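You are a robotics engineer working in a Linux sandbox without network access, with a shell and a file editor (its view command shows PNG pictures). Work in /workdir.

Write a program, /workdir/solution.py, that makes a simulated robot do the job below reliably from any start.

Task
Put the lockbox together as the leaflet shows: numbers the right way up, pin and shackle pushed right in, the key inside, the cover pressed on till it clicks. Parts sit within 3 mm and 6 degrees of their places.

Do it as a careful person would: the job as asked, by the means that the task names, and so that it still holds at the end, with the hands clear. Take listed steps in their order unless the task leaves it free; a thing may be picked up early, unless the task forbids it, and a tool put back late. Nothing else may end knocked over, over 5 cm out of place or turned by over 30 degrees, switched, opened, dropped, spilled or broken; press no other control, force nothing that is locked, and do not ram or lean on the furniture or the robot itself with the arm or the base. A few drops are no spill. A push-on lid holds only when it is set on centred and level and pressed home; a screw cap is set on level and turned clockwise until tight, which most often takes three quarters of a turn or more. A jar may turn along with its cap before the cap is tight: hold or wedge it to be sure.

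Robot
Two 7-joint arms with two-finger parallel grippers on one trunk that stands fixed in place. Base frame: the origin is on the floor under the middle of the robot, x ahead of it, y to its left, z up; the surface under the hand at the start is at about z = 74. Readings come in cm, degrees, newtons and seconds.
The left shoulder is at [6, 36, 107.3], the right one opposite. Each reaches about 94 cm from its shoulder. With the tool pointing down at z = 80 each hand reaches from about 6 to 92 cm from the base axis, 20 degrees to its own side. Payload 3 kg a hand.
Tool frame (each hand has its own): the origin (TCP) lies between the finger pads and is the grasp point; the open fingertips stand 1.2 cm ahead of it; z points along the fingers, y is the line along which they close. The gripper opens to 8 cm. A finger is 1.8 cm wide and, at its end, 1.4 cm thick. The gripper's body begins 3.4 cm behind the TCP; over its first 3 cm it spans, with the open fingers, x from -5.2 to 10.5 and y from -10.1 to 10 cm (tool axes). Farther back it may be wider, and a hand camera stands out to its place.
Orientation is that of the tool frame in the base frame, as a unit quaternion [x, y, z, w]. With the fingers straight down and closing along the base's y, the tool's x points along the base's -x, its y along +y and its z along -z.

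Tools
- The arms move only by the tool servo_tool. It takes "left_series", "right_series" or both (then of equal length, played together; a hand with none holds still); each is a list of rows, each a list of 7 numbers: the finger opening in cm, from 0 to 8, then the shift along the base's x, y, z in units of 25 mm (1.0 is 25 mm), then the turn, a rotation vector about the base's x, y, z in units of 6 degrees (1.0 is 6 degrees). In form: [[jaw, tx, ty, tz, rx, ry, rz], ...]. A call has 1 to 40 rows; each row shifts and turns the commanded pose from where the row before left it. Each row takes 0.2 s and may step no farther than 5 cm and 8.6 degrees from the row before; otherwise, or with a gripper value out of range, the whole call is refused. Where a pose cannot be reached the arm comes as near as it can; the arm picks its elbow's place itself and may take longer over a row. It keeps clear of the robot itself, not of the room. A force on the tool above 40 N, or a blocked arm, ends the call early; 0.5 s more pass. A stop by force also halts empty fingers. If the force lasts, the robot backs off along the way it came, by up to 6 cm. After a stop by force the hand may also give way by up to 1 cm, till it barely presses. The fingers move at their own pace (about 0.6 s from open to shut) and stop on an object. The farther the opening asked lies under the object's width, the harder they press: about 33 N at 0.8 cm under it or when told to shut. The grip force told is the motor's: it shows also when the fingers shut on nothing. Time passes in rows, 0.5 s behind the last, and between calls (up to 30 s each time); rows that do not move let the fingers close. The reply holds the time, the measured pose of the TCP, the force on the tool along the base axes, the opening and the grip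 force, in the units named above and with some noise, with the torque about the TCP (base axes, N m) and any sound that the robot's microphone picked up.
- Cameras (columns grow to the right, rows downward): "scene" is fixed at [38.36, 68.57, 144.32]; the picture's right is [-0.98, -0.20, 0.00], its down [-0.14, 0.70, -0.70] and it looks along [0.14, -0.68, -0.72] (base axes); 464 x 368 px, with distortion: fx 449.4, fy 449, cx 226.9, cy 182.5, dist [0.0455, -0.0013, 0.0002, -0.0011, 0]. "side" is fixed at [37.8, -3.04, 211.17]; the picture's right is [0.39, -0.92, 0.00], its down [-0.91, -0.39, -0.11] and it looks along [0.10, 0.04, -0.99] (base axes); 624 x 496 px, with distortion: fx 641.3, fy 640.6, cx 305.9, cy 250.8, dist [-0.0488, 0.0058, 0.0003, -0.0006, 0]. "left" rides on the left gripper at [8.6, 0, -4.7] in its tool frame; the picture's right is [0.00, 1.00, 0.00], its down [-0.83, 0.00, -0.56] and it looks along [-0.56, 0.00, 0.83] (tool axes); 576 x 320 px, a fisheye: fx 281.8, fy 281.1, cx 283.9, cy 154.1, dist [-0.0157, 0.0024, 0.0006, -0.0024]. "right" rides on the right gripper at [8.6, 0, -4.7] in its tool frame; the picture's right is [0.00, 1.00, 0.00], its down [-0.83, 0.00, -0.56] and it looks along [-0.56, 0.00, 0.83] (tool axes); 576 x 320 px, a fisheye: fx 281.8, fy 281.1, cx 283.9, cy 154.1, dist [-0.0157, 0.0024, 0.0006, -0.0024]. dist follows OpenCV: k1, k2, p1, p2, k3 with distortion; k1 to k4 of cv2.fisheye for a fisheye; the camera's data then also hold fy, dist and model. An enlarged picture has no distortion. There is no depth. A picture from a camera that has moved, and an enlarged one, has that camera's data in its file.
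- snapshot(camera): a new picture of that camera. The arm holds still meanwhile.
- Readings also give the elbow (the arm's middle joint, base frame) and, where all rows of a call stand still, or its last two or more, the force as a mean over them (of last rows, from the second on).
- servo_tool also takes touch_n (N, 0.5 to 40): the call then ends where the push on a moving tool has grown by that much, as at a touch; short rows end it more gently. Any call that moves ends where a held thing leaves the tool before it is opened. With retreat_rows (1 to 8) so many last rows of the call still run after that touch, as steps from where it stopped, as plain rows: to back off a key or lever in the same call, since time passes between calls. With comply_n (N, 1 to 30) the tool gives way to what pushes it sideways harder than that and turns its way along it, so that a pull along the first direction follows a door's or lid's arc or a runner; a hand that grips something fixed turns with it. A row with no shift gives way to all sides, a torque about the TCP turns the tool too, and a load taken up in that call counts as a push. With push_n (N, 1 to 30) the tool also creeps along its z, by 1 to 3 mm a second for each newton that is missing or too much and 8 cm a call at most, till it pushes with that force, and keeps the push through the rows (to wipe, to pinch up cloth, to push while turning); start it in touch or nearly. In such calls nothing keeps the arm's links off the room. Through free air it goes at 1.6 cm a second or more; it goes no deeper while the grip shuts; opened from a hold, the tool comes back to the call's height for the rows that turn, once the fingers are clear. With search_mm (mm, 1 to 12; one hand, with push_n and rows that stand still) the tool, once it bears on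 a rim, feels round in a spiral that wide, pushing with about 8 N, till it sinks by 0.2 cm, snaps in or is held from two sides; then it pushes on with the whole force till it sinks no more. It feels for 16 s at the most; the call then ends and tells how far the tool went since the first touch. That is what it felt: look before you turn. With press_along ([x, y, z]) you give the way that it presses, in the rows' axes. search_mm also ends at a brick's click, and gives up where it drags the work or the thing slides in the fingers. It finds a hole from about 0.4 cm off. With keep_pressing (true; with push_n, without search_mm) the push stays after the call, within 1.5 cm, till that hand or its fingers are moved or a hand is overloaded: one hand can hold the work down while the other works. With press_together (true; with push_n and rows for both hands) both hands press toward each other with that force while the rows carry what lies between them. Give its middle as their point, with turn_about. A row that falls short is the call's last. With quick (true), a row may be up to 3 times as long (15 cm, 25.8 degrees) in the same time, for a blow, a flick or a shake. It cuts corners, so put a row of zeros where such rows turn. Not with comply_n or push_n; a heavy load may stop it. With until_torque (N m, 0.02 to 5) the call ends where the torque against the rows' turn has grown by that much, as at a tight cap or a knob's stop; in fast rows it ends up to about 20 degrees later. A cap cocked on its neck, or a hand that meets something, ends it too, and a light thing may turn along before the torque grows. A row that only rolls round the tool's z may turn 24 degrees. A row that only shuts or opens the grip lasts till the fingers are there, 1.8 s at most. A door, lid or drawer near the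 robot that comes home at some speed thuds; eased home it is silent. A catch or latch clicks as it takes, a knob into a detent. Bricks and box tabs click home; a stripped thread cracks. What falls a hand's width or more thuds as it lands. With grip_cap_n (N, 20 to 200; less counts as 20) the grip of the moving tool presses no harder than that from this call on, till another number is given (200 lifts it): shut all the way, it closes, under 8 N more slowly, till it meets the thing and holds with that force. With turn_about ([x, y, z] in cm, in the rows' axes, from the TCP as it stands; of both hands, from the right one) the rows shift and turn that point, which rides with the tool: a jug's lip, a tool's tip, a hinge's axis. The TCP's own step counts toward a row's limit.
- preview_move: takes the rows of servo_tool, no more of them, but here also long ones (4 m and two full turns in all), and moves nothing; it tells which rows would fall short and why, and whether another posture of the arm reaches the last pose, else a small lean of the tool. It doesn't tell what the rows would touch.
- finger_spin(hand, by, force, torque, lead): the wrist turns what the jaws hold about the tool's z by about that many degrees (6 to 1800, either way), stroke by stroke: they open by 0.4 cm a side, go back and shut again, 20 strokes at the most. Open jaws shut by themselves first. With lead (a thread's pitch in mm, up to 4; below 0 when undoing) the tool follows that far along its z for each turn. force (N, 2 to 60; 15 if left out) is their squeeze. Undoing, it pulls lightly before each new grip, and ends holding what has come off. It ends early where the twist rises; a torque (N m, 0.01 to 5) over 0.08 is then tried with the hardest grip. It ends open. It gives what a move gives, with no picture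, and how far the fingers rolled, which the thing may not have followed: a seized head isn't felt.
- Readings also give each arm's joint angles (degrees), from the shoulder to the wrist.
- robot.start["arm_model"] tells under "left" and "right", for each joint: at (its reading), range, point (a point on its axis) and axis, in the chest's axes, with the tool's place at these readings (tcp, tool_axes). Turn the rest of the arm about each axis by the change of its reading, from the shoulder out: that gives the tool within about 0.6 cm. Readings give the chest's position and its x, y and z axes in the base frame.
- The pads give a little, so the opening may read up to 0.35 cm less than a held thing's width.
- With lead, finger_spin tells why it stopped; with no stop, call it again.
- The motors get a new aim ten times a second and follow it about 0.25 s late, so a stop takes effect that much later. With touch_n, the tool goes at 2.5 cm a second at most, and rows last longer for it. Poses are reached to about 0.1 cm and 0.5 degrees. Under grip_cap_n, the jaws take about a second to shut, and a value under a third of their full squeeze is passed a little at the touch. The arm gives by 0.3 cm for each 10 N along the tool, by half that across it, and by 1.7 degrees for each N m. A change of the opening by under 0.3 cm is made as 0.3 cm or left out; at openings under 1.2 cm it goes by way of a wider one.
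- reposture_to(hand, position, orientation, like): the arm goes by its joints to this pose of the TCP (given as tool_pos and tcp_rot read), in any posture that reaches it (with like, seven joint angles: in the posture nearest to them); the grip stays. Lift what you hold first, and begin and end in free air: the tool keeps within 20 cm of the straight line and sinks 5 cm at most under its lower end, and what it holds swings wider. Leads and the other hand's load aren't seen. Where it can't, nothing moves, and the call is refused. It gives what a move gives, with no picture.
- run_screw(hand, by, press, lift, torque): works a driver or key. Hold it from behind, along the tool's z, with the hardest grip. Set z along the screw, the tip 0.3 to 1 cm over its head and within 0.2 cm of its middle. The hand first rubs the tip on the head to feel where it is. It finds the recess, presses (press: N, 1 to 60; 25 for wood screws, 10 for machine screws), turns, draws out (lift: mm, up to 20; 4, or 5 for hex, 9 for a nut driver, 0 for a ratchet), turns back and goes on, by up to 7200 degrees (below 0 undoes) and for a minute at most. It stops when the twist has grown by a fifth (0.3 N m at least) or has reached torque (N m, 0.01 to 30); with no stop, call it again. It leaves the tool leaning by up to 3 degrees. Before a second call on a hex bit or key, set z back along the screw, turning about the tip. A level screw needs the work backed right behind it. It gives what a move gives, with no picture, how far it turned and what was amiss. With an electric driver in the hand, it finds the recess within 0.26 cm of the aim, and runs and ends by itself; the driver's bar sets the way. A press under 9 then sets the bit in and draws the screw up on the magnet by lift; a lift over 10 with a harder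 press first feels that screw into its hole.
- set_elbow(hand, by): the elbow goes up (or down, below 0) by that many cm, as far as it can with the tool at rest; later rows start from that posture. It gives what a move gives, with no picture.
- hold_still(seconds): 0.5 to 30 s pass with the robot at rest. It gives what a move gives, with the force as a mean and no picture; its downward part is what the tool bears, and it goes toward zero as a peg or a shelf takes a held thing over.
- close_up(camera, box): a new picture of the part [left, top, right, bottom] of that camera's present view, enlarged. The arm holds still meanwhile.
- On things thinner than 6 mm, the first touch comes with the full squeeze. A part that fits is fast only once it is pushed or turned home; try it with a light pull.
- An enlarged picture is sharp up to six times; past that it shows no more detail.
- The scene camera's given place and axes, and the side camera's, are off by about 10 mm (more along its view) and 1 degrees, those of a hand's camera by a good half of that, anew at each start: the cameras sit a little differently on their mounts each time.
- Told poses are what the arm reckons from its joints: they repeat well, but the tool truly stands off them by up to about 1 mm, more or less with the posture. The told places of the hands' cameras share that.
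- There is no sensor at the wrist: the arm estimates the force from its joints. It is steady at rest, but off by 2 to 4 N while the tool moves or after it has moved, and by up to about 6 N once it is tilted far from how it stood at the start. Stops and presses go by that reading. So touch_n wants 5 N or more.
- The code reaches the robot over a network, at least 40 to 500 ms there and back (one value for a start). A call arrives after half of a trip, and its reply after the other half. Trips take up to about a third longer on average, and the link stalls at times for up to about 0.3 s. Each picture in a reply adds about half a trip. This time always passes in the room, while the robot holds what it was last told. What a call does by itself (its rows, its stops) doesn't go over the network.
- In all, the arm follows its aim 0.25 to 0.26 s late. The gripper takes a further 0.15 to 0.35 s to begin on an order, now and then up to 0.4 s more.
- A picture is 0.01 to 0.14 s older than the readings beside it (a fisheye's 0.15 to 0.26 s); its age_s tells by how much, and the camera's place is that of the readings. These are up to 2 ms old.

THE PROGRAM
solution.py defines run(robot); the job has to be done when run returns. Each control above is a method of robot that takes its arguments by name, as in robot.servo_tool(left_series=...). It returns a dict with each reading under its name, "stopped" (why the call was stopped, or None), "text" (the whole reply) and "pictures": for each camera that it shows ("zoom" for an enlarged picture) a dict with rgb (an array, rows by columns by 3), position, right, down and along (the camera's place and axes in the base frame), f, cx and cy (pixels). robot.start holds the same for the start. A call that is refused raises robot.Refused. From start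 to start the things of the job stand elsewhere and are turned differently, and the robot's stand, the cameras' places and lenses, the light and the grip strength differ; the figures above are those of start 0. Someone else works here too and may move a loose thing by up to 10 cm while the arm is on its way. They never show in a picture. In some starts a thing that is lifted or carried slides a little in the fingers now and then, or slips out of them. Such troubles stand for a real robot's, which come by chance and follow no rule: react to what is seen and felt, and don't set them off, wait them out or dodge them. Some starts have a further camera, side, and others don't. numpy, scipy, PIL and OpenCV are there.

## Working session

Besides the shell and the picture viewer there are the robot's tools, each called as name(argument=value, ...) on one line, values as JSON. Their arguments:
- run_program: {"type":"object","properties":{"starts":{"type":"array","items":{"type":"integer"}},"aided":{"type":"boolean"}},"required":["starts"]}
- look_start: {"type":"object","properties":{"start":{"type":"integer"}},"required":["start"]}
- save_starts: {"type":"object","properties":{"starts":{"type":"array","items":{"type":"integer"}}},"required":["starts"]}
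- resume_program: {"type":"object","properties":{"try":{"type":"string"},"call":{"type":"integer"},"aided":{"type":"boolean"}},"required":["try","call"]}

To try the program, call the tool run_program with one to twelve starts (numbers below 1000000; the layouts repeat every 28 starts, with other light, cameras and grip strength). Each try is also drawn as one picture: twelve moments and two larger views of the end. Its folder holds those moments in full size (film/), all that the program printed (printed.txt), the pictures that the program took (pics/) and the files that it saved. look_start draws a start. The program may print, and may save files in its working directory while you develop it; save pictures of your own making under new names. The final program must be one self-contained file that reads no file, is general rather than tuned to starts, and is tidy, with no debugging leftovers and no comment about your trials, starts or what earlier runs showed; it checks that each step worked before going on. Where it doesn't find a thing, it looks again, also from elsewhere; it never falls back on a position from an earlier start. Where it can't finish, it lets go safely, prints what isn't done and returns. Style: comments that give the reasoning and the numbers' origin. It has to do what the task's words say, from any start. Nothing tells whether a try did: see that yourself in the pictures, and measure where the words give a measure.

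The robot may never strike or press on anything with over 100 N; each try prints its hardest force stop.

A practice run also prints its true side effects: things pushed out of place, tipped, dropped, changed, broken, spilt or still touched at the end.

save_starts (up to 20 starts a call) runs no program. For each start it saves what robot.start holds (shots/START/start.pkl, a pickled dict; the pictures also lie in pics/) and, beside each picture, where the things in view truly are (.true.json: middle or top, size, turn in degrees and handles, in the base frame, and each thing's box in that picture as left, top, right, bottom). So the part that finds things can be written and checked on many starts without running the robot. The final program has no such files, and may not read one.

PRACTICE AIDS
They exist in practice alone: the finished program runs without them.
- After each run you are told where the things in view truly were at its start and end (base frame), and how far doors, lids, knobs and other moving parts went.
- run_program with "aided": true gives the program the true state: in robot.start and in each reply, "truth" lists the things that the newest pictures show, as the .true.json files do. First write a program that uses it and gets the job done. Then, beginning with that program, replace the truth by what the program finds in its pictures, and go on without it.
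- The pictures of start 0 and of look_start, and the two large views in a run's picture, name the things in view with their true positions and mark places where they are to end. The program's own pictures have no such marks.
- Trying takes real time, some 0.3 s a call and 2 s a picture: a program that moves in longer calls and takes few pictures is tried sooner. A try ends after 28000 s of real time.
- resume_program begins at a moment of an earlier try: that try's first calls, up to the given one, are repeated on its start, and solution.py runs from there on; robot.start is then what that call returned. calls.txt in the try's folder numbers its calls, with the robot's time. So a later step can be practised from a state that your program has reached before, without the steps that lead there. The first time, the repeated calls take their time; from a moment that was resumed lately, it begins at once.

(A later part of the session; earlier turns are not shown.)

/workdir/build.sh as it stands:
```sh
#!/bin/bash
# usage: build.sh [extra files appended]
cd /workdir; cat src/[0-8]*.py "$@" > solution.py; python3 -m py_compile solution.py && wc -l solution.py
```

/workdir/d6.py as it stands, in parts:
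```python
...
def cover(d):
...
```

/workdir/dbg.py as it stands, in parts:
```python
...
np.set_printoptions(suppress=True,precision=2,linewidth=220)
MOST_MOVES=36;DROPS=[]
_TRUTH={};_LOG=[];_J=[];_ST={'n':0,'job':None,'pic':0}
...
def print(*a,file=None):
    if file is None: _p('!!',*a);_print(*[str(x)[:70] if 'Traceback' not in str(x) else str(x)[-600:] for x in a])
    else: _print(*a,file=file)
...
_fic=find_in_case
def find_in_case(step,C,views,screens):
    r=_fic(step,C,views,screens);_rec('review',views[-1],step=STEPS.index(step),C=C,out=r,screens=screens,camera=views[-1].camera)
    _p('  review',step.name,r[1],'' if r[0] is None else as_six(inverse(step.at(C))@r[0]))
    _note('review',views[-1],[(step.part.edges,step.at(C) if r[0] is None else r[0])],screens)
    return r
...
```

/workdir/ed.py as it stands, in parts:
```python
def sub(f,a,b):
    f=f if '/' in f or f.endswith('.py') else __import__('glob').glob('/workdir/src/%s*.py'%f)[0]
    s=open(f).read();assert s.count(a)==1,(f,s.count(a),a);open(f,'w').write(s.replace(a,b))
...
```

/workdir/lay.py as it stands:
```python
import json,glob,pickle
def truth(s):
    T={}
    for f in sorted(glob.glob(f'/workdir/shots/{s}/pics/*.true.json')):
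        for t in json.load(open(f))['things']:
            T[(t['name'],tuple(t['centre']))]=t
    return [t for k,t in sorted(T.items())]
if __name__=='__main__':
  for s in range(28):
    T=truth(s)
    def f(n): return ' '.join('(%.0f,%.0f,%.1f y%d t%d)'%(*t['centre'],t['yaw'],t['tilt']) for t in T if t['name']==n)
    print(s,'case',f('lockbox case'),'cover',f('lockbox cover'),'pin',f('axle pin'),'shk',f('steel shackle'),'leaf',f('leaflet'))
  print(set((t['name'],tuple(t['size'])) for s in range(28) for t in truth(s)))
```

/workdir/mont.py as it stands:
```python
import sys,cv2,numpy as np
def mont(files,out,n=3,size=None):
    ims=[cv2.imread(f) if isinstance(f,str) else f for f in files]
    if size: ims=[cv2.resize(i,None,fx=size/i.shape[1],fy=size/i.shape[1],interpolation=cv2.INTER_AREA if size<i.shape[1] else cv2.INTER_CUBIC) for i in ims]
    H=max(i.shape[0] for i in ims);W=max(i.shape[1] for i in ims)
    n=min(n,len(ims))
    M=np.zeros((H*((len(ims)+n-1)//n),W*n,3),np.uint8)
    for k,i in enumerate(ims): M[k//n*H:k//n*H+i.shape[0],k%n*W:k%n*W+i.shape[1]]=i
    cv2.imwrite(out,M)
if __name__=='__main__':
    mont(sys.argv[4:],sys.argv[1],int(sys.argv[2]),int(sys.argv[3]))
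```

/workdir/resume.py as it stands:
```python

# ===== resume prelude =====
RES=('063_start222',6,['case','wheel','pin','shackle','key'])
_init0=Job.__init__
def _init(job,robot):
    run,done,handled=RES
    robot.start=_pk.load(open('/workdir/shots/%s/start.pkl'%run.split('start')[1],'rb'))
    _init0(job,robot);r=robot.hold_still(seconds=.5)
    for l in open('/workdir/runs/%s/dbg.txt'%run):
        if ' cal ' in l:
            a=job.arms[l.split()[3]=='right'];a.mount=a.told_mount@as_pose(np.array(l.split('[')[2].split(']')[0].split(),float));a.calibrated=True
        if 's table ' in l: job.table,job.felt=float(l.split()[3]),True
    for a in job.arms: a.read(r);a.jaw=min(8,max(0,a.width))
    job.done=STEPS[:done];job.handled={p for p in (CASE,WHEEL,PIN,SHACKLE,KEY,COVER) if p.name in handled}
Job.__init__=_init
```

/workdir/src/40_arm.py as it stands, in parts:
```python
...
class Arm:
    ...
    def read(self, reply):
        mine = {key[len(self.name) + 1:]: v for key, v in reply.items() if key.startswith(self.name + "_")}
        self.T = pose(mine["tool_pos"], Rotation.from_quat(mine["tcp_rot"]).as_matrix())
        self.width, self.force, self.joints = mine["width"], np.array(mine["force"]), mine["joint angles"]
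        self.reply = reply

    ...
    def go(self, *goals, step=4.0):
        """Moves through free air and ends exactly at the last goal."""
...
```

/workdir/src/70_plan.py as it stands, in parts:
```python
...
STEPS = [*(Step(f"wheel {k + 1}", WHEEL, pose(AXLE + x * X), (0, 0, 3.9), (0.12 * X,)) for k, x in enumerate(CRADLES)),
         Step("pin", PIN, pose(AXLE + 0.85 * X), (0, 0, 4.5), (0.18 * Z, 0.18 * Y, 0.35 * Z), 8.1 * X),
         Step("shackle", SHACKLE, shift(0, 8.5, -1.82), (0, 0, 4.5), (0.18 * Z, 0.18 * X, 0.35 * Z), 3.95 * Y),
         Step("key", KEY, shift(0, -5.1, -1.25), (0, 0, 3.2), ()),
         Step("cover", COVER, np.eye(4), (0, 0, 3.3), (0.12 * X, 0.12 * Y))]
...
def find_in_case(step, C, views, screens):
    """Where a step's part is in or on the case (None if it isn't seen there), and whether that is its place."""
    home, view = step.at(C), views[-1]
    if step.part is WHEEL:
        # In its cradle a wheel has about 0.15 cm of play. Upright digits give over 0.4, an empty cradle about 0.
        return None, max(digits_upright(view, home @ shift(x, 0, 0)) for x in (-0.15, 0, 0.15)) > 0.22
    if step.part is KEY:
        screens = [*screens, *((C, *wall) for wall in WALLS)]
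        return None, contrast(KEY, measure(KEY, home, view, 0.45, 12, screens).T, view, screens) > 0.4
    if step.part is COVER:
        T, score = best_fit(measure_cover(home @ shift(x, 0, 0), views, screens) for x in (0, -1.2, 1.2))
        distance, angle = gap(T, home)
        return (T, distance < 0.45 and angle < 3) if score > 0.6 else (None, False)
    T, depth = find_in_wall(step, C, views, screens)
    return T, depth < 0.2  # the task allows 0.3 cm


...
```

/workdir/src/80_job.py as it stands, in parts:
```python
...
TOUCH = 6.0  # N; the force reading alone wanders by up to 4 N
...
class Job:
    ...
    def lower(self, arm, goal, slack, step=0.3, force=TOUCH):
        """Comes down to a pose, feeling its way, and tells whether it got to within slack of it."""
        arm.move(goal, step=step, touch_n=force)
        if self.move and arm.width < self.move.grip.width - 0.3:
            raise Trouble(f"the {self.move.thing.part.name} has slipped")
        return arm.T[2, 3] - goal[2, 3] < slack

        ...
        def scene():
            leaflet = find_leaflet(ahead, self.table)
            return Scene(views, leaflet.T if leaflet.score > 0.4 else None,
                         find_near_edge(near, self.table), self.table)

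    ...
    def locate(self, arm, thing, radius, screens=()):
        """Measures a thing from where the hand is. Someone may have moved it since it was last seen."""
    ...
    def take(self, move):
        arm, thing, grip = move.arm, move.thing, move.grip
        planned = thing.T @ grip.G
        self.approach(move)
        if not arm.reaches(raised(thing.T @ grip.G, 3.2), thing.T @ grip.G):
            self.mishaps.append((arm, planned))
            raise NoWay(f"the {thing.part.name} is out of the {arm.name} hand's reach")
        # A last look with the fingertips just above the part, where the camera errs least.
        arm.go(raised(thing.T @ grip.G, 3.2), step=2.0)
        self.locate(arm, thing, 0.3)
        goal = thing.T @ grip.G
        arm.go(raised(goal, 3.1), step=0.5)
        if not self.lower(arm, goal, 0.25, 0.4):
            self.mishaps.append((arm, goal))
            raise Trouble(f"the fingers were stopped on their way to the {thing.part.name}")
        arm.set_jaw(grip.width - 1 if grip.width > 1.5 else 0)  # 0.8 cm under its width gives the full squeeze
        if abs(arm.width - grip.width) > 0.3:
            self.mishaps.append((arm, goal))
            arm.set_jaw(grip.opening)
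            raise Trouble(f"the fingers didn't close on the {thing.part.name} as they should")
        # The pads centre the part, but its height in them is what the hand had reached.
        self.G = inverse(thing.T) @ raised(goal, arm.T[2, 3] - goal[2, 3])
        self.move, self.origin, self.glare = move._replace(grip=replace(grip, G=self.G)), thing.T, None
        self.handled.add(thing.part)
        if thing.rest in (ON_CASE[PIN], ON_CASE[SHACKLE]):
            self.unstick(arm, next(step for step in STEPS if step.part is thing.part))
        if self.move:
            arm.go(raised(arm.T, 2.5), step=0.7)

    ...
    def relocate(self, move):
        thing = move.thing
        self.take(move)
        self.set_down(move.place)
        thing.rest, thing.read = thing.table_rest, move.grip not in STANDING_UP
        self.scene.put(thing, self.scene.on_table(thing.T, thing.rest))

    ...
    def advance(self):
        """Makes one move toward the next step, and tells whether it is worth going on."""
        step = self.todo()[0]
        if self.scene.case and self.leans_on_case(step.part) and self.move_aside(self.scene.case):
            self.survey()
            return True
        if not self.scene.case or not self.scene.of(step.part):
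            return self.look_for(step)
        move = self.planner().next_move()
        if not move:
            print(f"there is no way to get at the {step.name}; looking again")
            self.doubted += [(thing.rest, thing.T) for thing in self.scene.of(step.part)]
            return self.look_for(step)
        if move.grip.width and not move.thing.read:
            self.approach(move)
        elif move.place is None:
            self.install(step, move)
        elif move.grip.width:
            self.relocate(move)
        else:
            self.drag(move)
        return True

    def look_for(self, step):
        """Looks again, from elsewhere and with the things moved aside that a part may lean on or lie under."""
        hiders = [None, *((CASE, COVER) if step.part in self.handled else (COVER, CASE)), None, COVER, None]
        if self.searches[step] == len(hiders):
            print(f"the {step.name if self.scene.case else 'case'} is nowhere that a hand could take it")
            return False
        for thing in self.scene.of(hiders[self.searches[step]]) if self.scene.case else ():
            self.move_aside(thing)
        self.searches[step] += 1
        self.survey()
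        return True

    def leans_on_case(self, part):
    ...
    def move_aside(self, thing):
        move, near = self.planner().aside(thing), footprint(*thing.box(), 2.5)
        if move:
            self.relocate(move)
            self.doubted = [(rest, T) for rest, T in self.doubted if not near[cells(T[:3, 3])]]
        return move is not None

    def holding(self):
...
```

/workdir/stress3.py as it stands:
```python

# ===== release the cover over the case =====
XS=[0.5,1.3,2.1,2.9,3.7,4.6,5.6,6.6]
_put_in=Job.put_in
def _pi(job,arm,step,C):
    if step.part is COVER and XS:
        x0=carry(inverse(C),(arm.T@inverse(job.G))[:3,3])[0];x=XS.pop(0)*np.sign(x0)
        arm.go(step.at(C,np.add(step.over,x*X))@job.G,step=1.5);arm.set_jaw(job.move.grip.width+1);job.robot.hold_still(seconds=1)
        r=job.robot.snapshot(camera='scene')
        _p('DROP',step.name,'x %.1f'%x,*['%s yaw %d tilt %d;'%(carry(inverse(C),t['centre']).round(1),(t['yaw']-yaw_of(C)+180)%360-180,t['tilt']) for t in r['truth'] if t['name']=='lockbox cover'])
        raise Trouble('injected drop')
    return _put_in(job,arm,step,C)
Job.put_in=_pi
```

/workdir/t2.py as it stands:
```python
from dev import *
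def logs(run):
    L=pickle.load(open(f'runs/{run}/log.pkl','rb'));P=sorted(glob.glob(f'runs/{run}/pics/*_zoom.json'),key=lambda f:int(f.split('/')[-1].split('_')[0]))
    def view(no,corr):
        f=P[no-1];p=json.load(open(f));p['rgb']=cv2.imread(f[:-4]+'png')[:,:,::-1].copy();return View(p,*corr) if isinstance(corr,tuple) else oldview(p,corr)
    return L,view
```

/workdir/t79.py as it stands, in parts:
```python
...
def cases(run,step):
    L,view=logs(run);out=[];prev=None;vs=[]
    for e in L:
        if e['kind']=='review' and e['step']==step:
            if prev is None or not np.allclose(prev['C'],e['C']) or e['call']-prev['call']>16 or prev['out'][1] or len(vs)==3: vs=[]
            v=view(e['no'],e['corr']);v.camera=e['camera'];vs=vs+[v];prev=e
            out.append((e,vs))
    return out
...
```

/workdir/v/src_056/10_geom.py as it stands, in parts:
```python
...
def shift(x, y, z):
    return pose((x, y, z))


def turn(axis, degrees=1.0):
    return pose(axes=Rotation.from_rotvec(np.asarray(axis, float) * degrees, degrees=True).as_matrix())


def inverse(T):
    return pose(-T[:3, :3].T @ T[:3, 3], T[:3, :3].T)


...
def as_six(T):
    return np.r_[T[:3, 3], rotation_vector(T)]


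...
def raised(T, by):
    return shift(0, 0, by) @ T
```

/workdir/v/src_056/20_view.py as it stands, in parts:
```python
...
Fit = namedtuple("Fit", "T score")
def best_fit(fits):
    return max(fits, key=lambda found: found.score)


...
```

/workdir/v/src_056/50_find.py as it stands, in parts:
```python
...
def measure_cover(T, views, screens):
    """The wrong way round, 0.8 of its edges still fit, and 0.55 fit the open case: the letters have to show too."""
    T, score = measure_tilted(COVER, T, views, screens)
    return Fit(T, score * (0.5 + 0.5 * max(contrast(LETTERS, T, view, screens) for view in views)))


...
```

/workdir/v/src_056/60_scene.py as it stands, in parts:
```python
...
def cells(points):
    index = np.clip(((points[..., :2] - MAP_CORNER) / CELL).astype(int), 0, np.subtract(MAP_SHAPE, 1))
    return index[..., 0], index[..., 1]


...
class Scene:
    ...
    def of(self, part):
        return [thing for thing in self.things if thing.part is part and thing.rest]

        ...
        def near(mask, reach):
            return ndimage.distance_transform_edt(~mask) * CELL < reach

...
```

```bash
cd /workdir; ls runs/065_start222/n4[0-6]* runs/065_start222/n53*; cat t79.py | head -30; cat dev.py | head -30; python3 mont.py /tmp/m.jpg 3 420 runs/065_start222/n451_review.jpg runs/065_start222/n455_review.jpg runs/065_start222/n459_review.jpg runs/065_start222/n534_case.jpg
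```

```text
runs/065_start222/n451_cover.jpg
runs/065_start222/n451_review.jpg
runs/065_start222/n455_review.jpg
runs/065_start222/n459_review.jpg
runs/065_start222/n530_review.jpg
runs/065_start222/n534_case.jpg
# reviews of pin / shackle: all logged ones
from t2 import *
import multiprocessing as mp
def cases(run,step):
    L,view=logs(run);out=[];prev=None;vs=[]
    for e in L:
        if e['kind']=='review' and e['step']==step:
            if prev is None or not np.allclose(prev['C'],e['C']) or e['call']-prev['call']>16 or prev['out'][1] or len(vs)==3: vs=[]
            v=view(e['no'],e['corr']);v.camera=e['camera'];vs=vs+[v];prev=e
            out.append((e,vs))
    return out
def one(a):
    run,step=a;s=[]
    try: cs=cases(run,step)
    except Exception as x: return run+' '+repr(x)
    for e,vs in cs[:int(sys.argv[3]) if len(sys.argv)>3 else 99]:
        T,d=find_in_wall(STEPS[step],e['C'],vs,e['screens'])
        six=None if T is None else as_six(inverse(STEPS[step].at(e['C']))@T)
        s.append('%d/%d:'%(e['call'],len(vs))+('-' if T is None else '%.2f(%.0f)'%(d,six[3 if step==4 else 4])))
    return run[4:]+' '+' '.join(s)
if __name__=='__main__':
    runs=[f.split('/')[1] for f in sorted(glob.glob('runs/%s/log.pkl'%sys.argv[2]))]
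    with mp.Pool(2) as p:
        for s in p.imap(one,[(r,int(sys.argv[1])) for r in runs]): print(s,flush=True)
import glob,pickle,sys,cv2,numpy as np
np.set_printoptions(suppress=True,linewidth=200,precision=3)
for _f in sorted(glob.glob('/workdir/src/[0-8]*.py')): exec(compile(open(_f).read(),_f,'exec'))
from mont import mont
MOUNT = shift(8.58, 0, -4.765) @ turn(Y, -34.2) @ turn(Z, 90)
def oldview(p,corr=np.eye(4)):
    u,_,vt=np.linalg.svd(np.array([p['right'],p['down'],p['along']]).T);told=pose(p['position'],u@vt)
    v=View(p,told@inverse(MOUNT),MOUNT@corr);v.told=told;return v
from lay import truth
def draw(view,items,gain=1.0,screens=()):
    im=np.clip(view.rgb[:,:,::-1].astype(float)*gain,0,255).astype(np.uint8).copy()
    for k,(model,T) in enumerate(items):
        for q in trace(model,T,view,screens).pixels:
            if abs(q).max()<5000: cv2.circle(im,tuple(np.round(q*16).astype(int)),10,[(0,0,255),(0,255,0),(255,255,0),(255,0,255)][k%4],-1,cv2.LINE_AA,4)
    return im
def load(run):
    log,things=pickle.load(open(f'/workdir/runs/{run}/log.pkl','rb'))
    out=[]
    for n,p,w,h in log:
        p=dict(p);p['rgb']=cv2.imdecode(p['rgb'],1);out.append((n,p,w,h))
    return out,things
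from scipy.optimize import least_squares
def tru(t,z=None):
    c=np.array(t['centre'],float)
    if z is not None:c[2]=z
    return pose(c)@turn(Z,t['yaw'])
def dimfit(make,d0,groups,spread,channel='grey',reaches=(8,5,3,3),dw=None,verbose=True,screens=()):
    """make(d,k)->model for view k ; groups: list of [T,views]; refines d and T"""
    d=np.array(d0,float);dw=np.ones(len(d))*2 if dw is None else np.array(dw,float);spread=np.array(spread,float)
    T0=[g[0] for g in groups]
```

View /tmp/m.jpg

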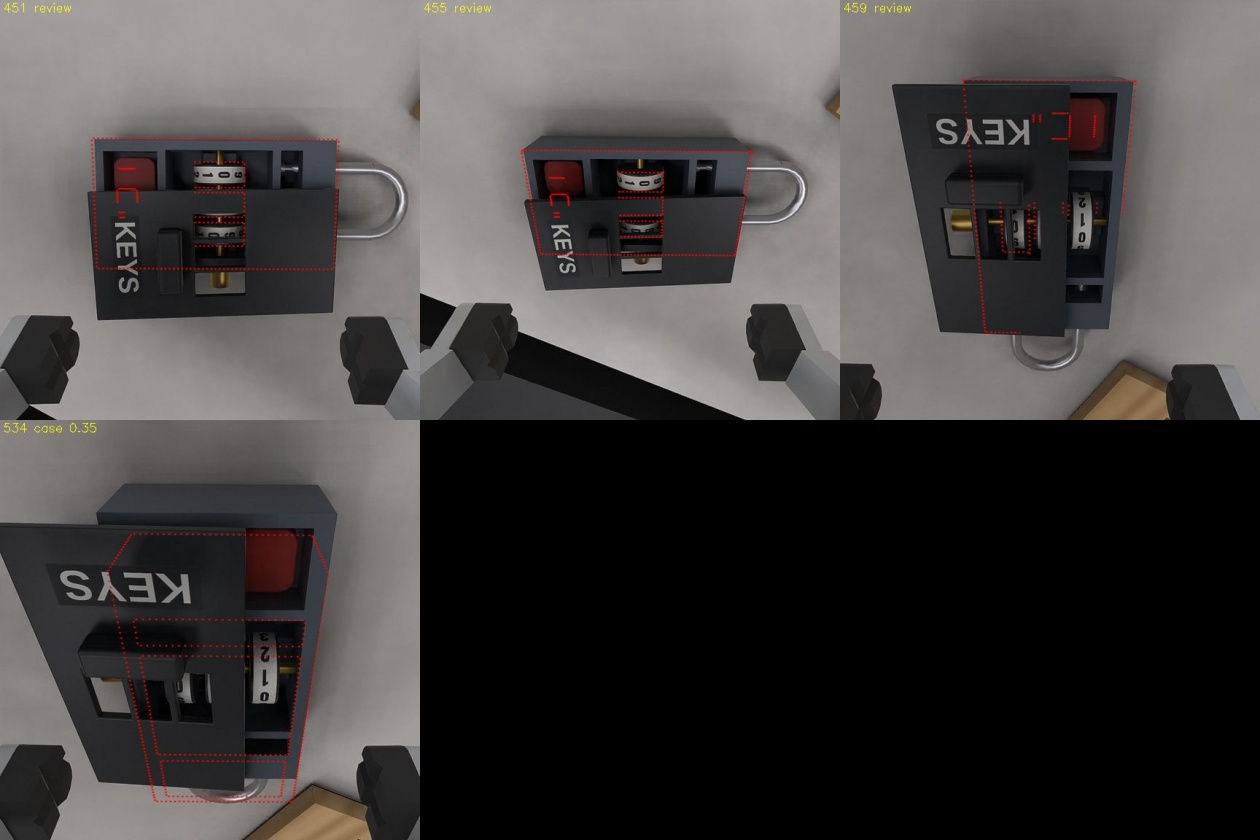

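```bash
cd /workdir; cat src/40_arm.py; sed -n 150,268p src/20_view.py
```

```text
# ---------------------------------------------------------------------------
# One arm and its camera
# ---------------------------------------------------------------------------

DOWN = turn(Y, 180)  # fingers down, closing along the base's y, camera on the robot's side
ROW_CM, ROW_DEGREES, MOST_ROWS = 2.5, 6.0, 40  # units and length of a servo_tool call


class Trouble(Exception):
    """A step did not go as it should."""


class NoWay(Trouble):
    """A hand can't get to a pose; it has not moved."""


def hand_pose(place, yaw, pitch=0.0):
    """Fingers down, turned by yaw; a positive pitch leans the wrist away from the camera's side."""
    return pose(place) @ turn(Z, yaw) @ turn(Y, pitch) @ DOWN


def lean_and_yaw(T):
    """Splits a tool's orientation into a lean from the vertical and a turn about it."""
    axis = np.cross(-Z, T[:3, 2])
    lean = unit(axis) * math.degrees(math.atan2(np.linalg.norm(axis), -T[2, 2]))
    return lean, yaw_of(turn(lean, -1) @ T @ DOWN)


class Arm:
    def __init__(self, robot, name):
        self.robot, self.name = robot, name
        self.side = 1 if name == "left" else -1
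        start = robot.start
        self.shoulder = np.add(start["chest position"], start["arm_model"][name]["point"][0])
        self.lens = start["pictures"][name]
        self.read(start)
        # The camera's pose on the tool: at first as it is told, which is some millimetres off.
        u, _, vt = np.linalg.svd(np.array([self.lens[axis] for axis in ("right", "down", "along")]).T)
        self.mount = self.told_mount = inverse(self.T) @ pose(self.lens["position"], u @ vt)
        self.calibrated = False
        self.jaw = float(np.clip(self.width, 0, 8))
        self.clicked = False  # whether catches were heard to snap while it moved
        self.standby = hand_pose((33, 46 * self.side, 104), 0)  # beside the work, out of the other arm's way

    def read(self, reply):
        mine = {key[len(self.name) + 1:]: v for key, v in reply.items() if key.startswith(self.name + "_")}
        self.T = pose(mine["tool_pos"], Rotation.from_quat(mine["tcp_rot"]).as_matrix())
        self.width, self.force, self.joints = mine["width"], np.array(mine["force"]), mine["joint angles"]
        self.reply = reply

    # --- moving

    def wind(self, T):
        """About where the last joint stands at a pose; it goes from -119 to 209 on this scale."""
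        x, y = T[:2, 3] - self.shoulder[:2]
        return (self.side * (math.degrees(math.atan2(y, x)) - lean_and_yaw(T)[1]) + 135) % 360 - 135

    def stretch(self, T):
        """Distance from the shoulder to the wrist, which lies 21 cm behind the TCP and 8.8 cm aside."""
        flange = T[:3, 3] - 21 * T[:3, 2] - self.shoulder
        return np.linalg.norm(flange - 8.8 * unit(flange - T[:3, 2] * (flange @ T[:3, 2])))

    def comfortable(self, T):
        # Upper arm and forearm are 71.9 cm long together.
        return -107 < self.wind(T) < 197 and 24 < self.stretch(T) < 70.5

    def path(self, A, B, step):
        """Poses along the straight way from A to B, turning the way that the last joint allows."""
        (lean_a, yaw_a), (lean_b, yaw_b) = lean_and_yaw(A), lean_and_yaw(B)
        rough = self.side * (self.wind(A) - self.wind(B))
        spin = (yaw_b - yaw_a - rough + 180) % 360 - 180 + rough
        count = max(1, math.ceil(gap(A, B)[0] / step),
                    math.ceil((abs(spin) + np.linalg.norm(lean_b - lean_a)) / min(8.0, 4 * step)))
        return [pose(A[:3, 3] + s * (B[:3, 3] - A[:3, 3])) @ turn(lean_a + s * (lean_b - lean_a))
                @ turn(Z, yaw_a + s * spin) @ DOWN for s in np.arange(1, count + 1) / count]

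    def through(self, goals, step):
        poses = [self.T]
        for goal in goals:
            poses += self.path(poses[-1], goal, step)
        return poses

    def rows(self, poses):
        return [[self.jaw, *((B[:3, 3] - A[:3, 3]) / ROW_CM).tolist(),
                 *(rotation_vector(B @ inverse(A)) / ROW_DEGREES).tolist()]
                for A, B in zip(poses, poses[1:])]

    def reaches(self, *goals):
        """Whether the robot expects to get through these poses, the other arm standing as it does."""
        poses = self.through(goals, 4.0)
        poses = poses[:-1:math.ceil(len(poses) / (MOST_ROWS - 1))] + poses[-1:]
        try:
            return "fall short" not in self.robot.preview_move(**{self.name + "_series": self.rows(poses)})["text"]
        except self.robot.Refused:
            return False

    def send(self, rows, **options):
        """Runs the rows and tells why they were stopped, if they were."""
        for first in range(0, len(rows), MOST_ROWS):
            series = {self.name + "_series": rows[first:first + MOST_ROWS]}
            self.read(self.robot.servo_tool(**series, **options))
            self.clicked |= "snap" in self.reply["text"]
            if self.lost():
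                raise Trouble(f"the {self.name} hand has lost what it held")
            if self.reply["stopped"]:
                break
        return self.reply["stopped"]

    def lost(self):
        return "left the tool" in (self.reply.get("stopped") or "")

    def move(self, *goals, step=4.0, **options):
        # The still row at the end lets the arm catch up before it is read.
        return self.send(self.rows(self.through(goals, step) + [goals[-1]]), **options)

    def go(self, *goals, step=4.0):
        """Moves through free air and ends exactly at the last goal."""
        stopped = self.move(*goals, step=step)
        for _ in range(2):
            distance, angle = gap(self.T, goals[-1])
            if stopped or (distance < 0.05 and angle < 0.3):
                break
            stopped = self.move(goals[-1], step=min(step, 1.0))
        if stopped or gap(self.T, goals[-1])[0] > 0.5:
            raise Trouble(f"the {self.name} hand didn't get where it was sent ({stopped or 'out of reach'})")

    def twist(self):
        """Straight moves wind the first and the third joint up against each other, a little more each time."""
        return abs(self.joints[2])

    def unwind(self):
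        self.read(self.robot.reposture_to(
            hand=self.name, position=self.standby[:3, 3].tolist(), like=[0, -45, 0, 160, 0, 60, 0],
            orientation=Rotation.from_matrix(self.standby[:3, :3]).as_quat().tolist()))

    def set_jaw(self, width, **options):
        self.jaw = float(width)
        self.send(self.rows([self.T] * 3), **options)

    # --- looking

    def fingers(self):
        return [(self.T, *box) for box in finger_boxes(self.width)]

    def look(self, points):
        """An enlarged picture that shows these points, as far as the camera sees them."""
        seen = carry(inverse(self.T @ self.mount), points)
        off_axis = np.arctan2(np.linalg.norm(seen[:, :2], axis=1), seen[:, 2])
        pixels = unit(seen[:, :2]) * off_axis[:, None] * self.lens["f"] + (self.lens["cx"], self.lens["cy"])
        size = np.array(self.lens["rgb"].shape[1::-1])
        # An enlargement is sharp up to six times, so a smaller box gains nothing.
        half = np.clip(np.ptp(pixels, axis=0) / 2, size[0] / 12, 170)
        half = np.minimum(half, size / 2)
        middle = np.clip((pixels.min(0) + pixels.max(0)) / 2, half, size - half)
        return self.look_in(np.r_[middle - half, middle + half])

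    def look_in(self, box):
        reply = self.robot.close_up(camera=self.name, box=[int(v) for v in box])
        return View(reply["pictures"]["zoom"], self.T, self.mount)

    def calibrate(self):
        """Finds the camera's true place in the hand from the finger pads, seen at two openings."""
        views, models = [], []
        for width in (8.0, 2.5):
            self.set_jaw(width)
            for side in (1, -1):
                view = self.look(corners(self.T @ shift(0, side * (width / 2 + 0.6), 0), -np.ones(3), np.ones(3), 0.7))
                view.camera = self.told_mount
                views.append(view)
                models.append(pad_edges(self.width))
        # It is typically off by 0.3 cm across its view and by 0.8 along it; five times that is searched.
        moves = self.told_mount @ grid((1.5, 0.15), (1.5, 0.15), (4, 0.15), 0, 0, 0) @ inverse(self.told_mount)
        rough = search(models, np.eye(4), views, moves, blur=0.12).T
        pads = fit(models, rough, views, (1, 1, 1, 0.6, 0.6, 0.6), reach=0.15)
        pads = fit(models, pads.T, views, (1, 1, 1, 0.6, 0.6, 0.6), reach=0.05, prior=rough)
        if pads.score > 0.6:  # the true place gives over 0.85, a wrong one under 0.4
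            self.mount, self.calibrated = inverse(pads.T) @ self.told_mount, True

    def aimed(self, target, distance, yaw, pitch=0.0):
        """The tool's pose that has the target in the middle of the picture."""
        T = hand_pose((0, 0, 0), yaw, pitch)
        return pose(target - carry(T @ self.mount, Z * distance)) @ T
    for S, low, high in screens:
        shown &= ~behind_box(carry(inverse(S), points), carry(inverse(S), view.eye), low, high)
    edges, points = select(edges, shown), points[shown]
    pixels = view.project(points)
    normals = unit(view.project(carry(T, edges.points + 0.01 * edges.along)) - pixels)[:, ::-1] * (1, -1)
    darker = (normals * (view.project(carry(T, edges.points + 0.01 * edges.inward)) - pixels)).sum(1)
    return Trace(points, pixels, normals * np.where(darker > 0, -1, 1)[:, None], edges.inward.any(1))


def find_edges(view, channel, traced, reach):
    """For each traced point: how many pixels along its normal the best edge lies, and its slope."""
    steps = np.arange(-reach - 2, reach + 3)
    tangents = traced.normals[:, ::-1] * (1, -1)
    grid = (traced.pixels[:, None, None] + traced.normals[:, None, None] * steps[:, None, None]
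            + tangents[:, None, None] * np.array([-3, -1.5, 0, 1.5, 3])[:, None])
    profile = view.sample(view.channel(channel), grid).mean(2)
    slope = (profile[:, 2:] - profile[:, :-2]) / 2
    inside = np.isfinite(slope).all(1)
    slope = np.nan_to_num(np.where(traced.signed[:, None], slope, abs(slope)))
    a, b, c = slope[:, :-2], slope[:, 1:-1], slope[:, 2:]
    # The root keeps a strong edge farther off from outbidding a clear one close by.
    merit = np.sqrt(np.maximum(b, 0)) * ((b >= a) & (b >= c)) * (1 - 0.6 * (steps[2:-2] / reach) ** 2)
    rows, best = np.arange(len(merit)), merit.argmax(1)
    a, b, c = a[rows, best], b[rows, best], c[rows, best]
    offset = steps[2:-2][best] + np.clip(0.5 * (a - c) / np.minimum(a - 2 * b + c, -1e-9), -0.5, 0.5)
    return offset, np.where(merit[rows, best] > 0, b, 0), inside


FAINTEST_EDGE = 0.012  # slope of the log picture per pixel; the grain stays under half of this

Fit = namedtuple("Fit", "T score")


def best_fit(fits):
    return max(fits, key=lambda found: found.score)


def fit(models, T, views, spread, channel="grey", reach=0.3, screens=(), prior=None):
    """Moves a part's pose T till its edges lie on those of the views.

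    models gives the part's edges for an eye (one for all views, or one each). spread tells how far
    the part may be from the prior, along and about its own axes. reach (cm) is how far off an edge
    is looked for at first. The score is the share of the edges in view that were found in place.
    """
    models = models if isinstance(models, list) else [models] * len(views)
    prior = T if prior is None else prior
    stiffness = np.diag(1 / np.asarray(spread, float) ** 2)
    for share in (1, 1, 0.7, 0.5, 0.3, 0.15, 0, 0):
        rows, misses, trusts, widths, count, near = [], [], [], [], 0, 1.5
        for model, view in zip(models, views):
            traced = trace(model, T, view, screens)
            seen = carry(inverse(view.camera), traced.points)
            if not len(seen):
                continue
            scale = view.f / max(np.median(seen[:, 2]), 1)
            near = max(near, 0.035 * scale)  # the shapes are known to about a third of a millimetre
            pixels = int(np.clip(share * reach * scale, max(3, 0.035 * scale + 1), 60))
            offset, slope, inside = find_edges(view, channel, traced, pixels)
            # How an edge's pixel moves along its normal when its point moves, in the part's axes.
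            pull = np.c_[traced.normals, -(traced.normals * seen[:, :2]).sum(1) / seen[:, 2]]
            pull = (pull * view.f / seen[:, 2:]) @ (inverse(T) @ view.camera)[:3, :3].T
            lever = np.cross(carry(inverse(T), traced.points), pull) * math.radians(1)
            good = inside & (slope > FAINTEST_EDGE)
            count += inside.sum()
            rows.append(np.c_[pull, lever][good])
            misses.append(offset[good])
            trusts.append(np.minimum(slope[good] / (3 * FAINTEST_EDGE), 1))
            widths.append(np.full(good.sum(), pixels / 3))
        if count < 12:
            return Fit(T, 0.0)
        rows, misses, trusts, widths = (np.concatenate(v) for v in (rows, misses, trusts, widths))
        step, away = np.zeros(6), as_six(inverse(prior) @ T)
        for _ in range(6):
            weights = trusts / (1 + ((misses - rows @ step) / widths) ** 2) ** 2 / (2 * widths) ** 2
            information = rows.T @ (rows * weights[:, None]) + stiffness
            step = np.linalg.solve(information, rows.T @ (misses * weights) - stiffness @ away)
        T = T @ as_pose(step)
        score = (abs(misses - rows @ step) < near).sum() / count
    return Fit(T, score)


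def merits(models, T, views, moves, channel="grey", blur=0.15, screens=()):
    """For each pose T @ move: how well the part's edges meet the blurred edges of the views (-1 to 1)."""
    models = models if isinstance(models, list) else [models] * len(views)
    merit = np.zeros(len(moves))
    for model, view in zip(models, views):
        traced = trace(model, T, view, screens)
        keep = slice(None, None, 1 + len(traced.points) // 120)
        own = carry(inverse(T), traced.points[keep])
        own = np.float32(np.c_[own, np.ones(len(own))].T)
        down, across = view.slopes(channel, blur * view.f / np.linalg.norm(view.eye - T[:3, 3]))
        normals, (height, width) = np.float32(traced.normals[keep]), down.shape
        lens = np.c_[np.diag([view.f, view.f, 1])[:, :2], (*view.centre, 1), np.zeros(3)]
        projections = np.float32(lens @ inverse(view.camera) @ T @ moves)
        for first in range(0, len(moves), 1000):
            u, v, depth = projections[first:first + 1000].transpose(1, 0, 2) @ own
            u, v = (np.rint(w / np.maximum(depth, 0.1)).astype(np.int32) for w in (u, v))
            inside = (u >= 0) & (v >= 0) & (u < width) & (v < height)
            index = (v * width + u) * inside
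            slope = across.take(index) * normals[:, 0] + down.take(index) * normals[:, 1]
            slope = np.where(traced.signed[keep], slope, abs(slope))
            # Saturating the slope counts edges rather than their contrast.
            merit[first:first + 1000] += (np.tanh(slope / 0.12) * inside).sum(1) / max(own.shape[1], 1)
    return merit / len(views)


def search(models, T, views, moves, channel="grey", blur=0.15, screens=()):
    merit = merits(models, T, views, moves, channel, blur, screens)
    return Fit(T @ moves[merit.argmax()], merit.max())


def grid(*ranges):
    """All poses with each of the six numbers taken from its range, given as (half width, step)."""
    axes = [np.arange(-round(r[0] / r[1]), round(r[0] / r[1]) + 1) * r[1] if r else [0] for r in ranges]
    six = np.stack(np.meshgrid(*axes, indexing="ij"), -1).reshape(-1, 6).astype(float)
    moves = np.tile(np.eye(4), (len(six), 1, 1))
    moves[:, :3, :3] = Rotation.from_rotvec(six[:, 3:], degrees=True).as_matrix()
    moves[:, :3, 3] = six[:, :3]
    return moves
```

```bash
cd /workdir; cat ed.py; cat > t87.py <<'E'
from t79 import *
import time
run=sys.argv[1]
for e,vs in cases(run,6)[:int(sys.argv[2])]:
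    t=time.time();T,h=find_in_case(STEPS[6],e['C'],vs,e['screens'])
    print(e['call'],len(vs),e['out'][1],h,None if T is None else as_six(inverse(e['C'])@T),'%.1fs'%(time.time()-t),flush=True)
E
python3 - <<'E'
from ed import *
sub('70','''        T, score = best_fit(measure_cover(home @ shift(x, 0, 0), views, screens) for x in (0, -1.2, 1.2))
        distance''','''        T, score = find_on_case(home, views, screens)
        distance''')
sub('70','''def find_in_case(step''','''def find_on_case(home, views, screens):
    """The cover. If it slipped on its way in from the side, it lies on the case, or from 4 cm off leans on it."""
    found = Fit(home, 0.0)
    for x in sorted(1.2 * np.arange(-6, 7), key=abs):
        height, slope = (min(abs(x) / 3, 0.8), 0) if abs(x) < 4 else (-0.6, math.copysign(30, x))
        if found.score < 0.7:
            found = best_fit([found, measure_cover(home @ shift(x, 0, height) @ turn(Y, slope), views, screens)])
    return found


def find_in_case(step''')
sub('80','''        arm.go(raised(thing.T @ grip.G, 3.2), step=2.0)
        self.locate(arm, thing, 0.3)
        goal = thing.T @ grip.G
        arm.go(raised(goal, 3.1), step=0.5)
        if not self.lower(arm, goal, 0.25, 0.4):
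''','''        free = self.lower(arm, raised(thing.T @ grip.G, 3.2), 0.25, 0.5, 2 * TOUCH)
        if free:
            self.locate(arm, thing, 0.3)
            arm.go(raised(thing.T @ grip.G, 3.1), step=0.5)
        goal = thing.T @ grip.G
        if not (free and self.lower(arm, goal, 0.25, 0.4)):
''')
sub('80','''        for thing in self.scene.of(hiders[self.searches[step]]) if self.scene.case else ():
            self.move_aside(thing)
        self.searches[step] += 1
''','''        self.searches[step] += 1
        for thing in self.scene.of(hiders[self.searches[step] - 1]) if self.scene.case else ():
            self.move_aside(thing)
''')
sub('80','''            self.relocate(move)
            self.doubted = [(rest, T) for rest, T in self.doubted if not near[cells(T[:3, 3])]]
''','''            self.doubted = [(rest, T) for rest, T in self.doubted if not near[cells(T[:3, 3])]]
            self.relocate(move)
''')
E
OMP_NUM_THREADS=1 python3 t87.py 065_start222 12
```

```text
def sub(f,a,b):
    f=f if '/' in f or f.endswith('.py') else __import__('glob').glob('/workdir/src/%s*.py'%f)[0]
    s=open(f).read();assert s.count(a)==1,(f,s.count(a),a);open(f,'w').write(s.replace(a,b))
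def span(f,a,b,new):
    f=f if '/' in f or f.endswith('.py') else __import__('glob').glob('/workdir/src/%s*.py'%f)[0]
    s=open(f).read();assert s.count(a)==1,(f,s.count(a),a);i=s.index(a);j=len(s) if b is None else s.index(b,i);open(f,'w').write(s[:i]+new+s[j:])
152 1 False False None 3.9s
161 2 False False None 7.5s
166 3 False False None 10.3s
255 1 False False None 3.9s
260 2 False False None 7.9s
265 3 False False None 11.1s
352 1 False False None 4.2s
357 2 False False None 7.7s
367 3 False False None 10.2s
451 1 False False None 4.0s
455 2 False False None 8.1s
459 3 False False None 11.3s
```

```bash
cd /workdir; ls runs/065_start222/pics/*_zoom.json | wc -l; ls runs/065_start222/pics | head -5; cat rs.py | head -20
```

```text
528
1001_zoom.json
1001_zoom.png
1006_zoom.json
1006_zoom.png
1009_zoom.json
from t2 import *
import types;SHOW='case cover key pin shackle wheel'
def rescene(run,call,start=None):
    """The scene of a logged survey, found anew."""
    L,view=logs(run);S=[e for e in L if e['kind']=='survey'];e=[e for e in S if e['call']==call][0]
    views=[view(*v) for v in e['views']];n=sorted(v[0] for v in e['views'])
    pk=json.load(open(sorted(glob.glob(f'runs/{run}/pics/*_zoom.json'),key=lambda f:int(f.split('/')[-1].split('_')[0]))[n[3]]))
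    mount=e['views'][0][1][1];T=hand_pose((38,5,0),0,-20);T=raised(T,e['table']+38-(T@mount)[2,3])
    new=int(run[:3])>46;ahead=view(n[0 if new else 3]+1,(T,mount));lf=find_leaflet(ahead,e['table'])
    sc=Scene(views,lf.T if lf.score>.4 else None,find_near_edge(views[0 if new else 3],e['table']),e['table'])
    sc.find([CASE_STANDING],1,[]);done=[STEPS[k] for k in e['done']];todo=[s for s in STEPS if s not in done]
    for s in done: sc.add(Thing(s.part,None,s.at(sc.case.T)))
    for part,rests in RESTS.items(): sc.find(rests,sum(s.part is part for s in todo)-len(sc.of(part)),[])
    st=pickle.load(open('shots/%d/start.pkl'%(int(run.split('start')[1])%28),'rb'))
    rb=types.SimpleNamespace(start=st);arms=[Arm(rb,'left'),Arm(rb,'right')]
    print(*['%s(%.1f %.1f %d)'%(t.part.name,*t.T[:2,3],yaw_of(t.T)) for t in sc.things if t.rest and t.part.name in SHOW])
    return sc,arms,todo,views
def desc(m):
    return 'none' if not m else '%s at %s %d, %s arm, cost %.1f (grip %d lean %d) %s'%(m.thing.part.name,m.thing.T[:2,3].round(1),yaw_of(m.thing.T),m.arm.name,m.cost,m.grip.cost,np.linalg.norm(lean_and_yaw(m.thing.T@m.grip.G)[0]),'' if m.place is None else '-> %s %d'%(m.place[:2,3],yaw_of(m.place)))
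```

```bash
cd /workdir; python3 - <<'E'
from ed import *
sub('t2.py',"    def view(no,corr):","    P=P[len(P)-int(open(f'runs/{run}/dbg.txt').read().split()[-1]):]\n    def view(no,corr):")
E
OMP_NUM_THREADS=1 python3 t87.py 065_start222 12
```

```text
152 1 False False [-0.615  0.071  0.554 -0.985 -0.003  0.831] 0.4s
161 2 False False [-0.607  0.069  0.535 -1.153  0.642  0.86 ] 0.6s
166 3 False False [-0.595  0.06   0.53  -0.943  0.261  0.94 ] 0.9s
255 1 False False [-1.115 -0.066  0.979  4.87   4.922  0.817] 0.7s
260 2 False False [-1.114 -0.067  0.972  5.042  5.492  0.773] 1.2s
265 3 False False [-1.129 -0.039  0.992  4.534  5.805  0.56 ] 1.8s
352 1 False False [ 1.943  0.162  1.066  5.015 -2.266 -1.726] 0.9s
357 2 False False [ 1.944  0.155  1.04   4.822 -2.608 -1.74 ] 1.8s
367 3 False False [ 1.936  0.183  1.056  4.403 -2.682 -1.874] 2.5s
451 1 False False [ 2.936  0.063  0.432 -2.813  4.382  0.723] 1.6s
455 2 False False [ 2.942  0.052  0.396 -3.084  4.406  0.619] 3.1s
459 3 False False [ 2.931  0.062  0.433 -2.901  4.19   0.769] 4.3s
```

```bash
cd /workdir; sed -i 's/^XS=.*/XS=[2.9,3.7,4.6,5.6,6.6]/' stress3.py; sed -i 's/MOST_MOVES=36/MOST_MOVES=30/' dbg.py; ./build.sh dbg.py resume.py stress3.py
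```

```text
2327 solution.py
```

resume_program(try="runs/063_start222", call=358, aided=true)

```text
start 222: the program ran to its end; ended at 1337 s after 609 calls; force stops 0; side effects: none; picture: runs/066_start222/film.png
truly, at the start (base frame, cm): lockbox case middle [72.6, 3.6, 75.9], turned -14.0 degrees; number wheel middle [72.6, 22.4, 75.5], turned -151.0 degrees; number wheel middle [60.3, 2.6, 75.5], turned -104.0 degrees; number wheel middle [59.4, 10.7, 75.5], turned -74.0 degrees; axle pin middle [44.9, -15.4, 74.5], turned 161.0 degrees; steel shackle middle [72.7, -14.1, 76.2], turned -95.0 degrees; door key middle [51.0, 26.8, 74.5], turned 62.0 degrees; lockbox cover middle [64.6, 33.5, 76.5], turned 166.0 degrees; cover rest block middle [65.3, 30.8, 75.2], turned -91.0 degrees; wheel holder middle [61.0, -15.0, 74.8], turned -90.0 degrees; shackle block middle [71.4, -14.0, 74.9], turned -95.0 degrees
truly, at the end (base frame, cm): lockbox case middle [44.2, 0.3, 75.9], turned -149.0 degrees; number wheel middle [42.8, -0.8, 76.8], turned -149.0 degrees; number wheel middle [44.2, 0.1, 76.8], turned -149.0 degrees; number wheel middle [45.8, 1.1, 76.8], turned -149.0 degrees; axle pin middle [43.5, -0.3, 76.9], turned -149.0 degrees; steel shackle middle [48.5, -6.9, 76.0], turned -149.0 degrees; door key middle [41.6, 4.7, 76.5], turned -149.0 degrees; lockbox cover middle [44.2, 0.3, 77.9], turned -149.0 degrees
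injected drop; looking again
injected drop; looking again
injected drop; looking again
injected drop; looking again
injected drop; looking again
the lockbox is together
```

```bash
cd /workdir; grep -v "measure\|unwound" runs/066_start222/dbg.txt | cut -c1-200
```

```text
[50] 556s   digits 0.86
[50] 556s   digits 0.80
[50] 556s   digits -0.23
[50] 556s   review wheel 1 True 
[51] 556s   digits 1.06
[51] 556s   review wheel 2 True 
[52] 556s   digits 0.98
[52] 556s   digits 0.81
[52] 556s   digits -0.20
[52] 556s   review wheel 3 True 
[53] 556s   review pin True [-0.05  0.    0.15 -0.    2.78  0.  ]
[54] 556s   review shackle True [ 0.   -0.05  0.    0.23 -0.    0.  ]
[55] 556s   review key True 
[55] 556s REVIEW done: 6
[55] 556s SURVEY case(44.2 0.2 -149) cover(64.8 33.6 165)
[55] 556s PLAN cover : cover at [64.8 33.6] 165, left arm, cost 0.2 (grip 0 lean 0) 
[66] 578s   lowered [-0.05 -0.05  0.  ] [-3.2  0.8  1.8] rows left None
[71] 584s   lowered [ 0.01 -0.01  0.06] [-0.3  1.1  1.9] rows left None
[75] 589s   taken, width 1.26
[80] 596s   held cover 0.99 [ 0.02 -0.02 -0.02 -0.11  0.33  0.08]
[87] 603s DROP cover x -2.9 [-2.9  0.1  0.5] yaw 1 tilt 3;
[87] 603s !! injected drop; looking again
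[152] 674s   review cover False [-2.95 -0.01  0.5  -2.21 -1.88  0.97]
[161] 694s   review cover False [-2.96  0.    0.47 -2.   -1.66  0.96]
[166] 707s   review cover False [-2.96  0.01  0.46 -2.1  -1.56  0.97]
[166] 707s REVIEW done: 6
[166] 707s SURVEY case(44.1 0.3 -149) cover(46.6 1.8 -148)
[166] 707s PLAN cover : cover at [46.6  1.8] -148, right arm, cost 0.1 (grip 0 lean 2) 
[172] 723s   lowered [ 0.01 -0.07 -0.04] [-1.5 -1.3  1.5] rows left None
[176] 728s   lowered [ 0.04 -0.06 -0.03] [-0.6 -2.1  1. ] rows left None
[180] 733s   taken, width 1.26
[184] 741s   held cover 0.92 [ 0.02 -0.    0.02  0.03 -0.03  0.12]
[191] 748s DROP cover x 3.7 [3.7 0.1 0.5] yaw 0 tilt 4;
[191] 748s !! injected drop; looking again
[255] 822s   review cover False [ 3.7   0.02  0.4  -2.98  2.79  0.12]
[263] 842s   review cover False [ 3.71  0.02  0.36 -3.09  2.75  0.08]
[268] 856s   review cover False [ 3.7   0.05  0.39 -3.76  2.81 -0.17]
[268] 856s REVIEW done: 6
[268] 856s SURVEY case(44.2 0.4 -149) cover(41.1 -1.6 -149)
[268] 856s PLAN cover : cover at [41.1 -1.6] -149, right arm, cost 0.1 (grip 0 lean 4) 
[275] 872s   lowered [-0.1   0.01 -0.04] [-0.2 -0.6  0.5] rows left None
[280] 878s   lowered [-0.03 -0.07  0.09] [ 0. -1.  1.] rows left None
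[283] 882s   taken, width 1.26
[288] 891s   held cover 0.99 [-0.05 -0.02 -0.01  0.15  0.11  0.03]
[295] 898s DROP cover x -4.6 [-5.3  0.2 -0.8] yaw -3 tilt 49;
[295] 898s !! injected drop; looking again
[355] 964s   review cover False [ -5.29   0.08  -0.96  -1.76 -48.85  -3.68]
[360] 970s   review cover False [ -5.29   0.1   -0.95  -1.78 -48.91  -3.75]
[365] 985s   review cover False [ -5.28   0.13  -0.97  -2.   -48.97  -3.7 ]
[365] 985s REVIEW done: 6
[365] 985s SURVEY case(44.2 0.3 -149) cover(48.8 2.9 -152)
[365] 985s PLAN cover : cover at [48.8  2.9] -152, left arm, cost 0.3 (grip 0 lean 48) 
[377] 1008s   lowered [ 0.02  0.02 -0.  ] [0.2 0.4 3.8] rows left None
[380] 1012s   lowered [ 0.03  0.05 -0.04] [0.6 1.9 2.8] rows left None
[382] 1015s   taken, width 1.26
[387] 1020s   held cover 0.99 [ 0.04 -0.02  0.03 -0.32 -0.04 -0.18]
[393] 1026s DROP cover x -5.6 [-7.1  0.6 -1.4] yaw -1 tilt 31;
[393] 1026s !! injected drop; looking again
[454] 1093s   review cover False [ -7.13   0.6   -1.55   3.04 -30.73  -0.86]
[457] 1098s   review cover False [ -7.12   0.59  -1.52   3.12 -30.71  -0.89]
[462] 1114s   review cover False [ -7.13   0.6   -1.49   2.68 -30.64  -0.82]
[462] 1114s REVIEW done: 6
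[462] 1114s SURVEY case(44.1 0.3 -149) cover(50.5 3.5 -150)
[462] 1114s PLAN cover : cover at [50.5  3.5] -150, left arm, cost 0.2 (grip 0 lean 30) 
[473] 1139s   lowered [0.1  0.04 0.01] [0.8 0.1 1.9] rows left None
[477] 1144s   lowered [-0.11  0.01  0.04] [ 0.7 -0.6  0.8] rows left None
[480] 1148s   taken, width 1.26
[485] 1152s   held cover 0.99 [-0.04 -0.02 -0.08 -0.2   0.15 -0.  ]
[490] 1156s DROP cover x -6.6 [-8.7 -1.7 -2.6] yaw 3 tilt 5;
[490] 1156s !! injected drop; looking again
[556] 1229s   review cover False [-8.63 -1.54 -2.31  4.8  -2.44  3.32]
[561] 1236s   review cover False 
[566] 1254s   review cover False 
[566] 1254s REVIEW done: 6
[566] 1254s SURVEY case(44.1 0.3 -149) cover(50.8 6.2 -146)
[566] 1254s PLAN cover : cover at [50.8  6.2] -146, left arm, cost 0.1 (grip 0 lean 5) 
[578] 1288s   lowered [ 0.04  0.04 -0.01] [-2.3  0.1 -0.3] rows left None
[581] 1292s   lowered [ 0.03 -0.01  0.01] [-2.8  1.2  1.8] rows left None
[585] 1297s   taken, width 1.26
[589] 1300s   held cover 0.99 [ 0.04 -0.01 -0.03 -0.16 -0.49 -0.1 ]
[594] 1304s    stop stopped in row 24 (left hand): the force on the tool changed by as much as was asked; the  []
[595] 1310s    stop stopped in row 13 (left hand): the force on the tool changed by as much as was asked; the  ['heard: snap']
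[596] 1314s   press_on True [0.08 0.01 0.05] [ 0.  -0.4 -1.2]
[605] 1328s   review cover True [-0.04 -0.06 -0.02 -0.03  0.31 -0.04]
[605] 1328s REVIEW done: 7
[609] 1337s !! the lockbox is together
[609] 1337s real 422s pics 106
```

```bash
cd /workdir; ./build.sh dbg.py; rm -rf v/src_066; cp -r src v/src_066
```

```text
2299 solution.py
```

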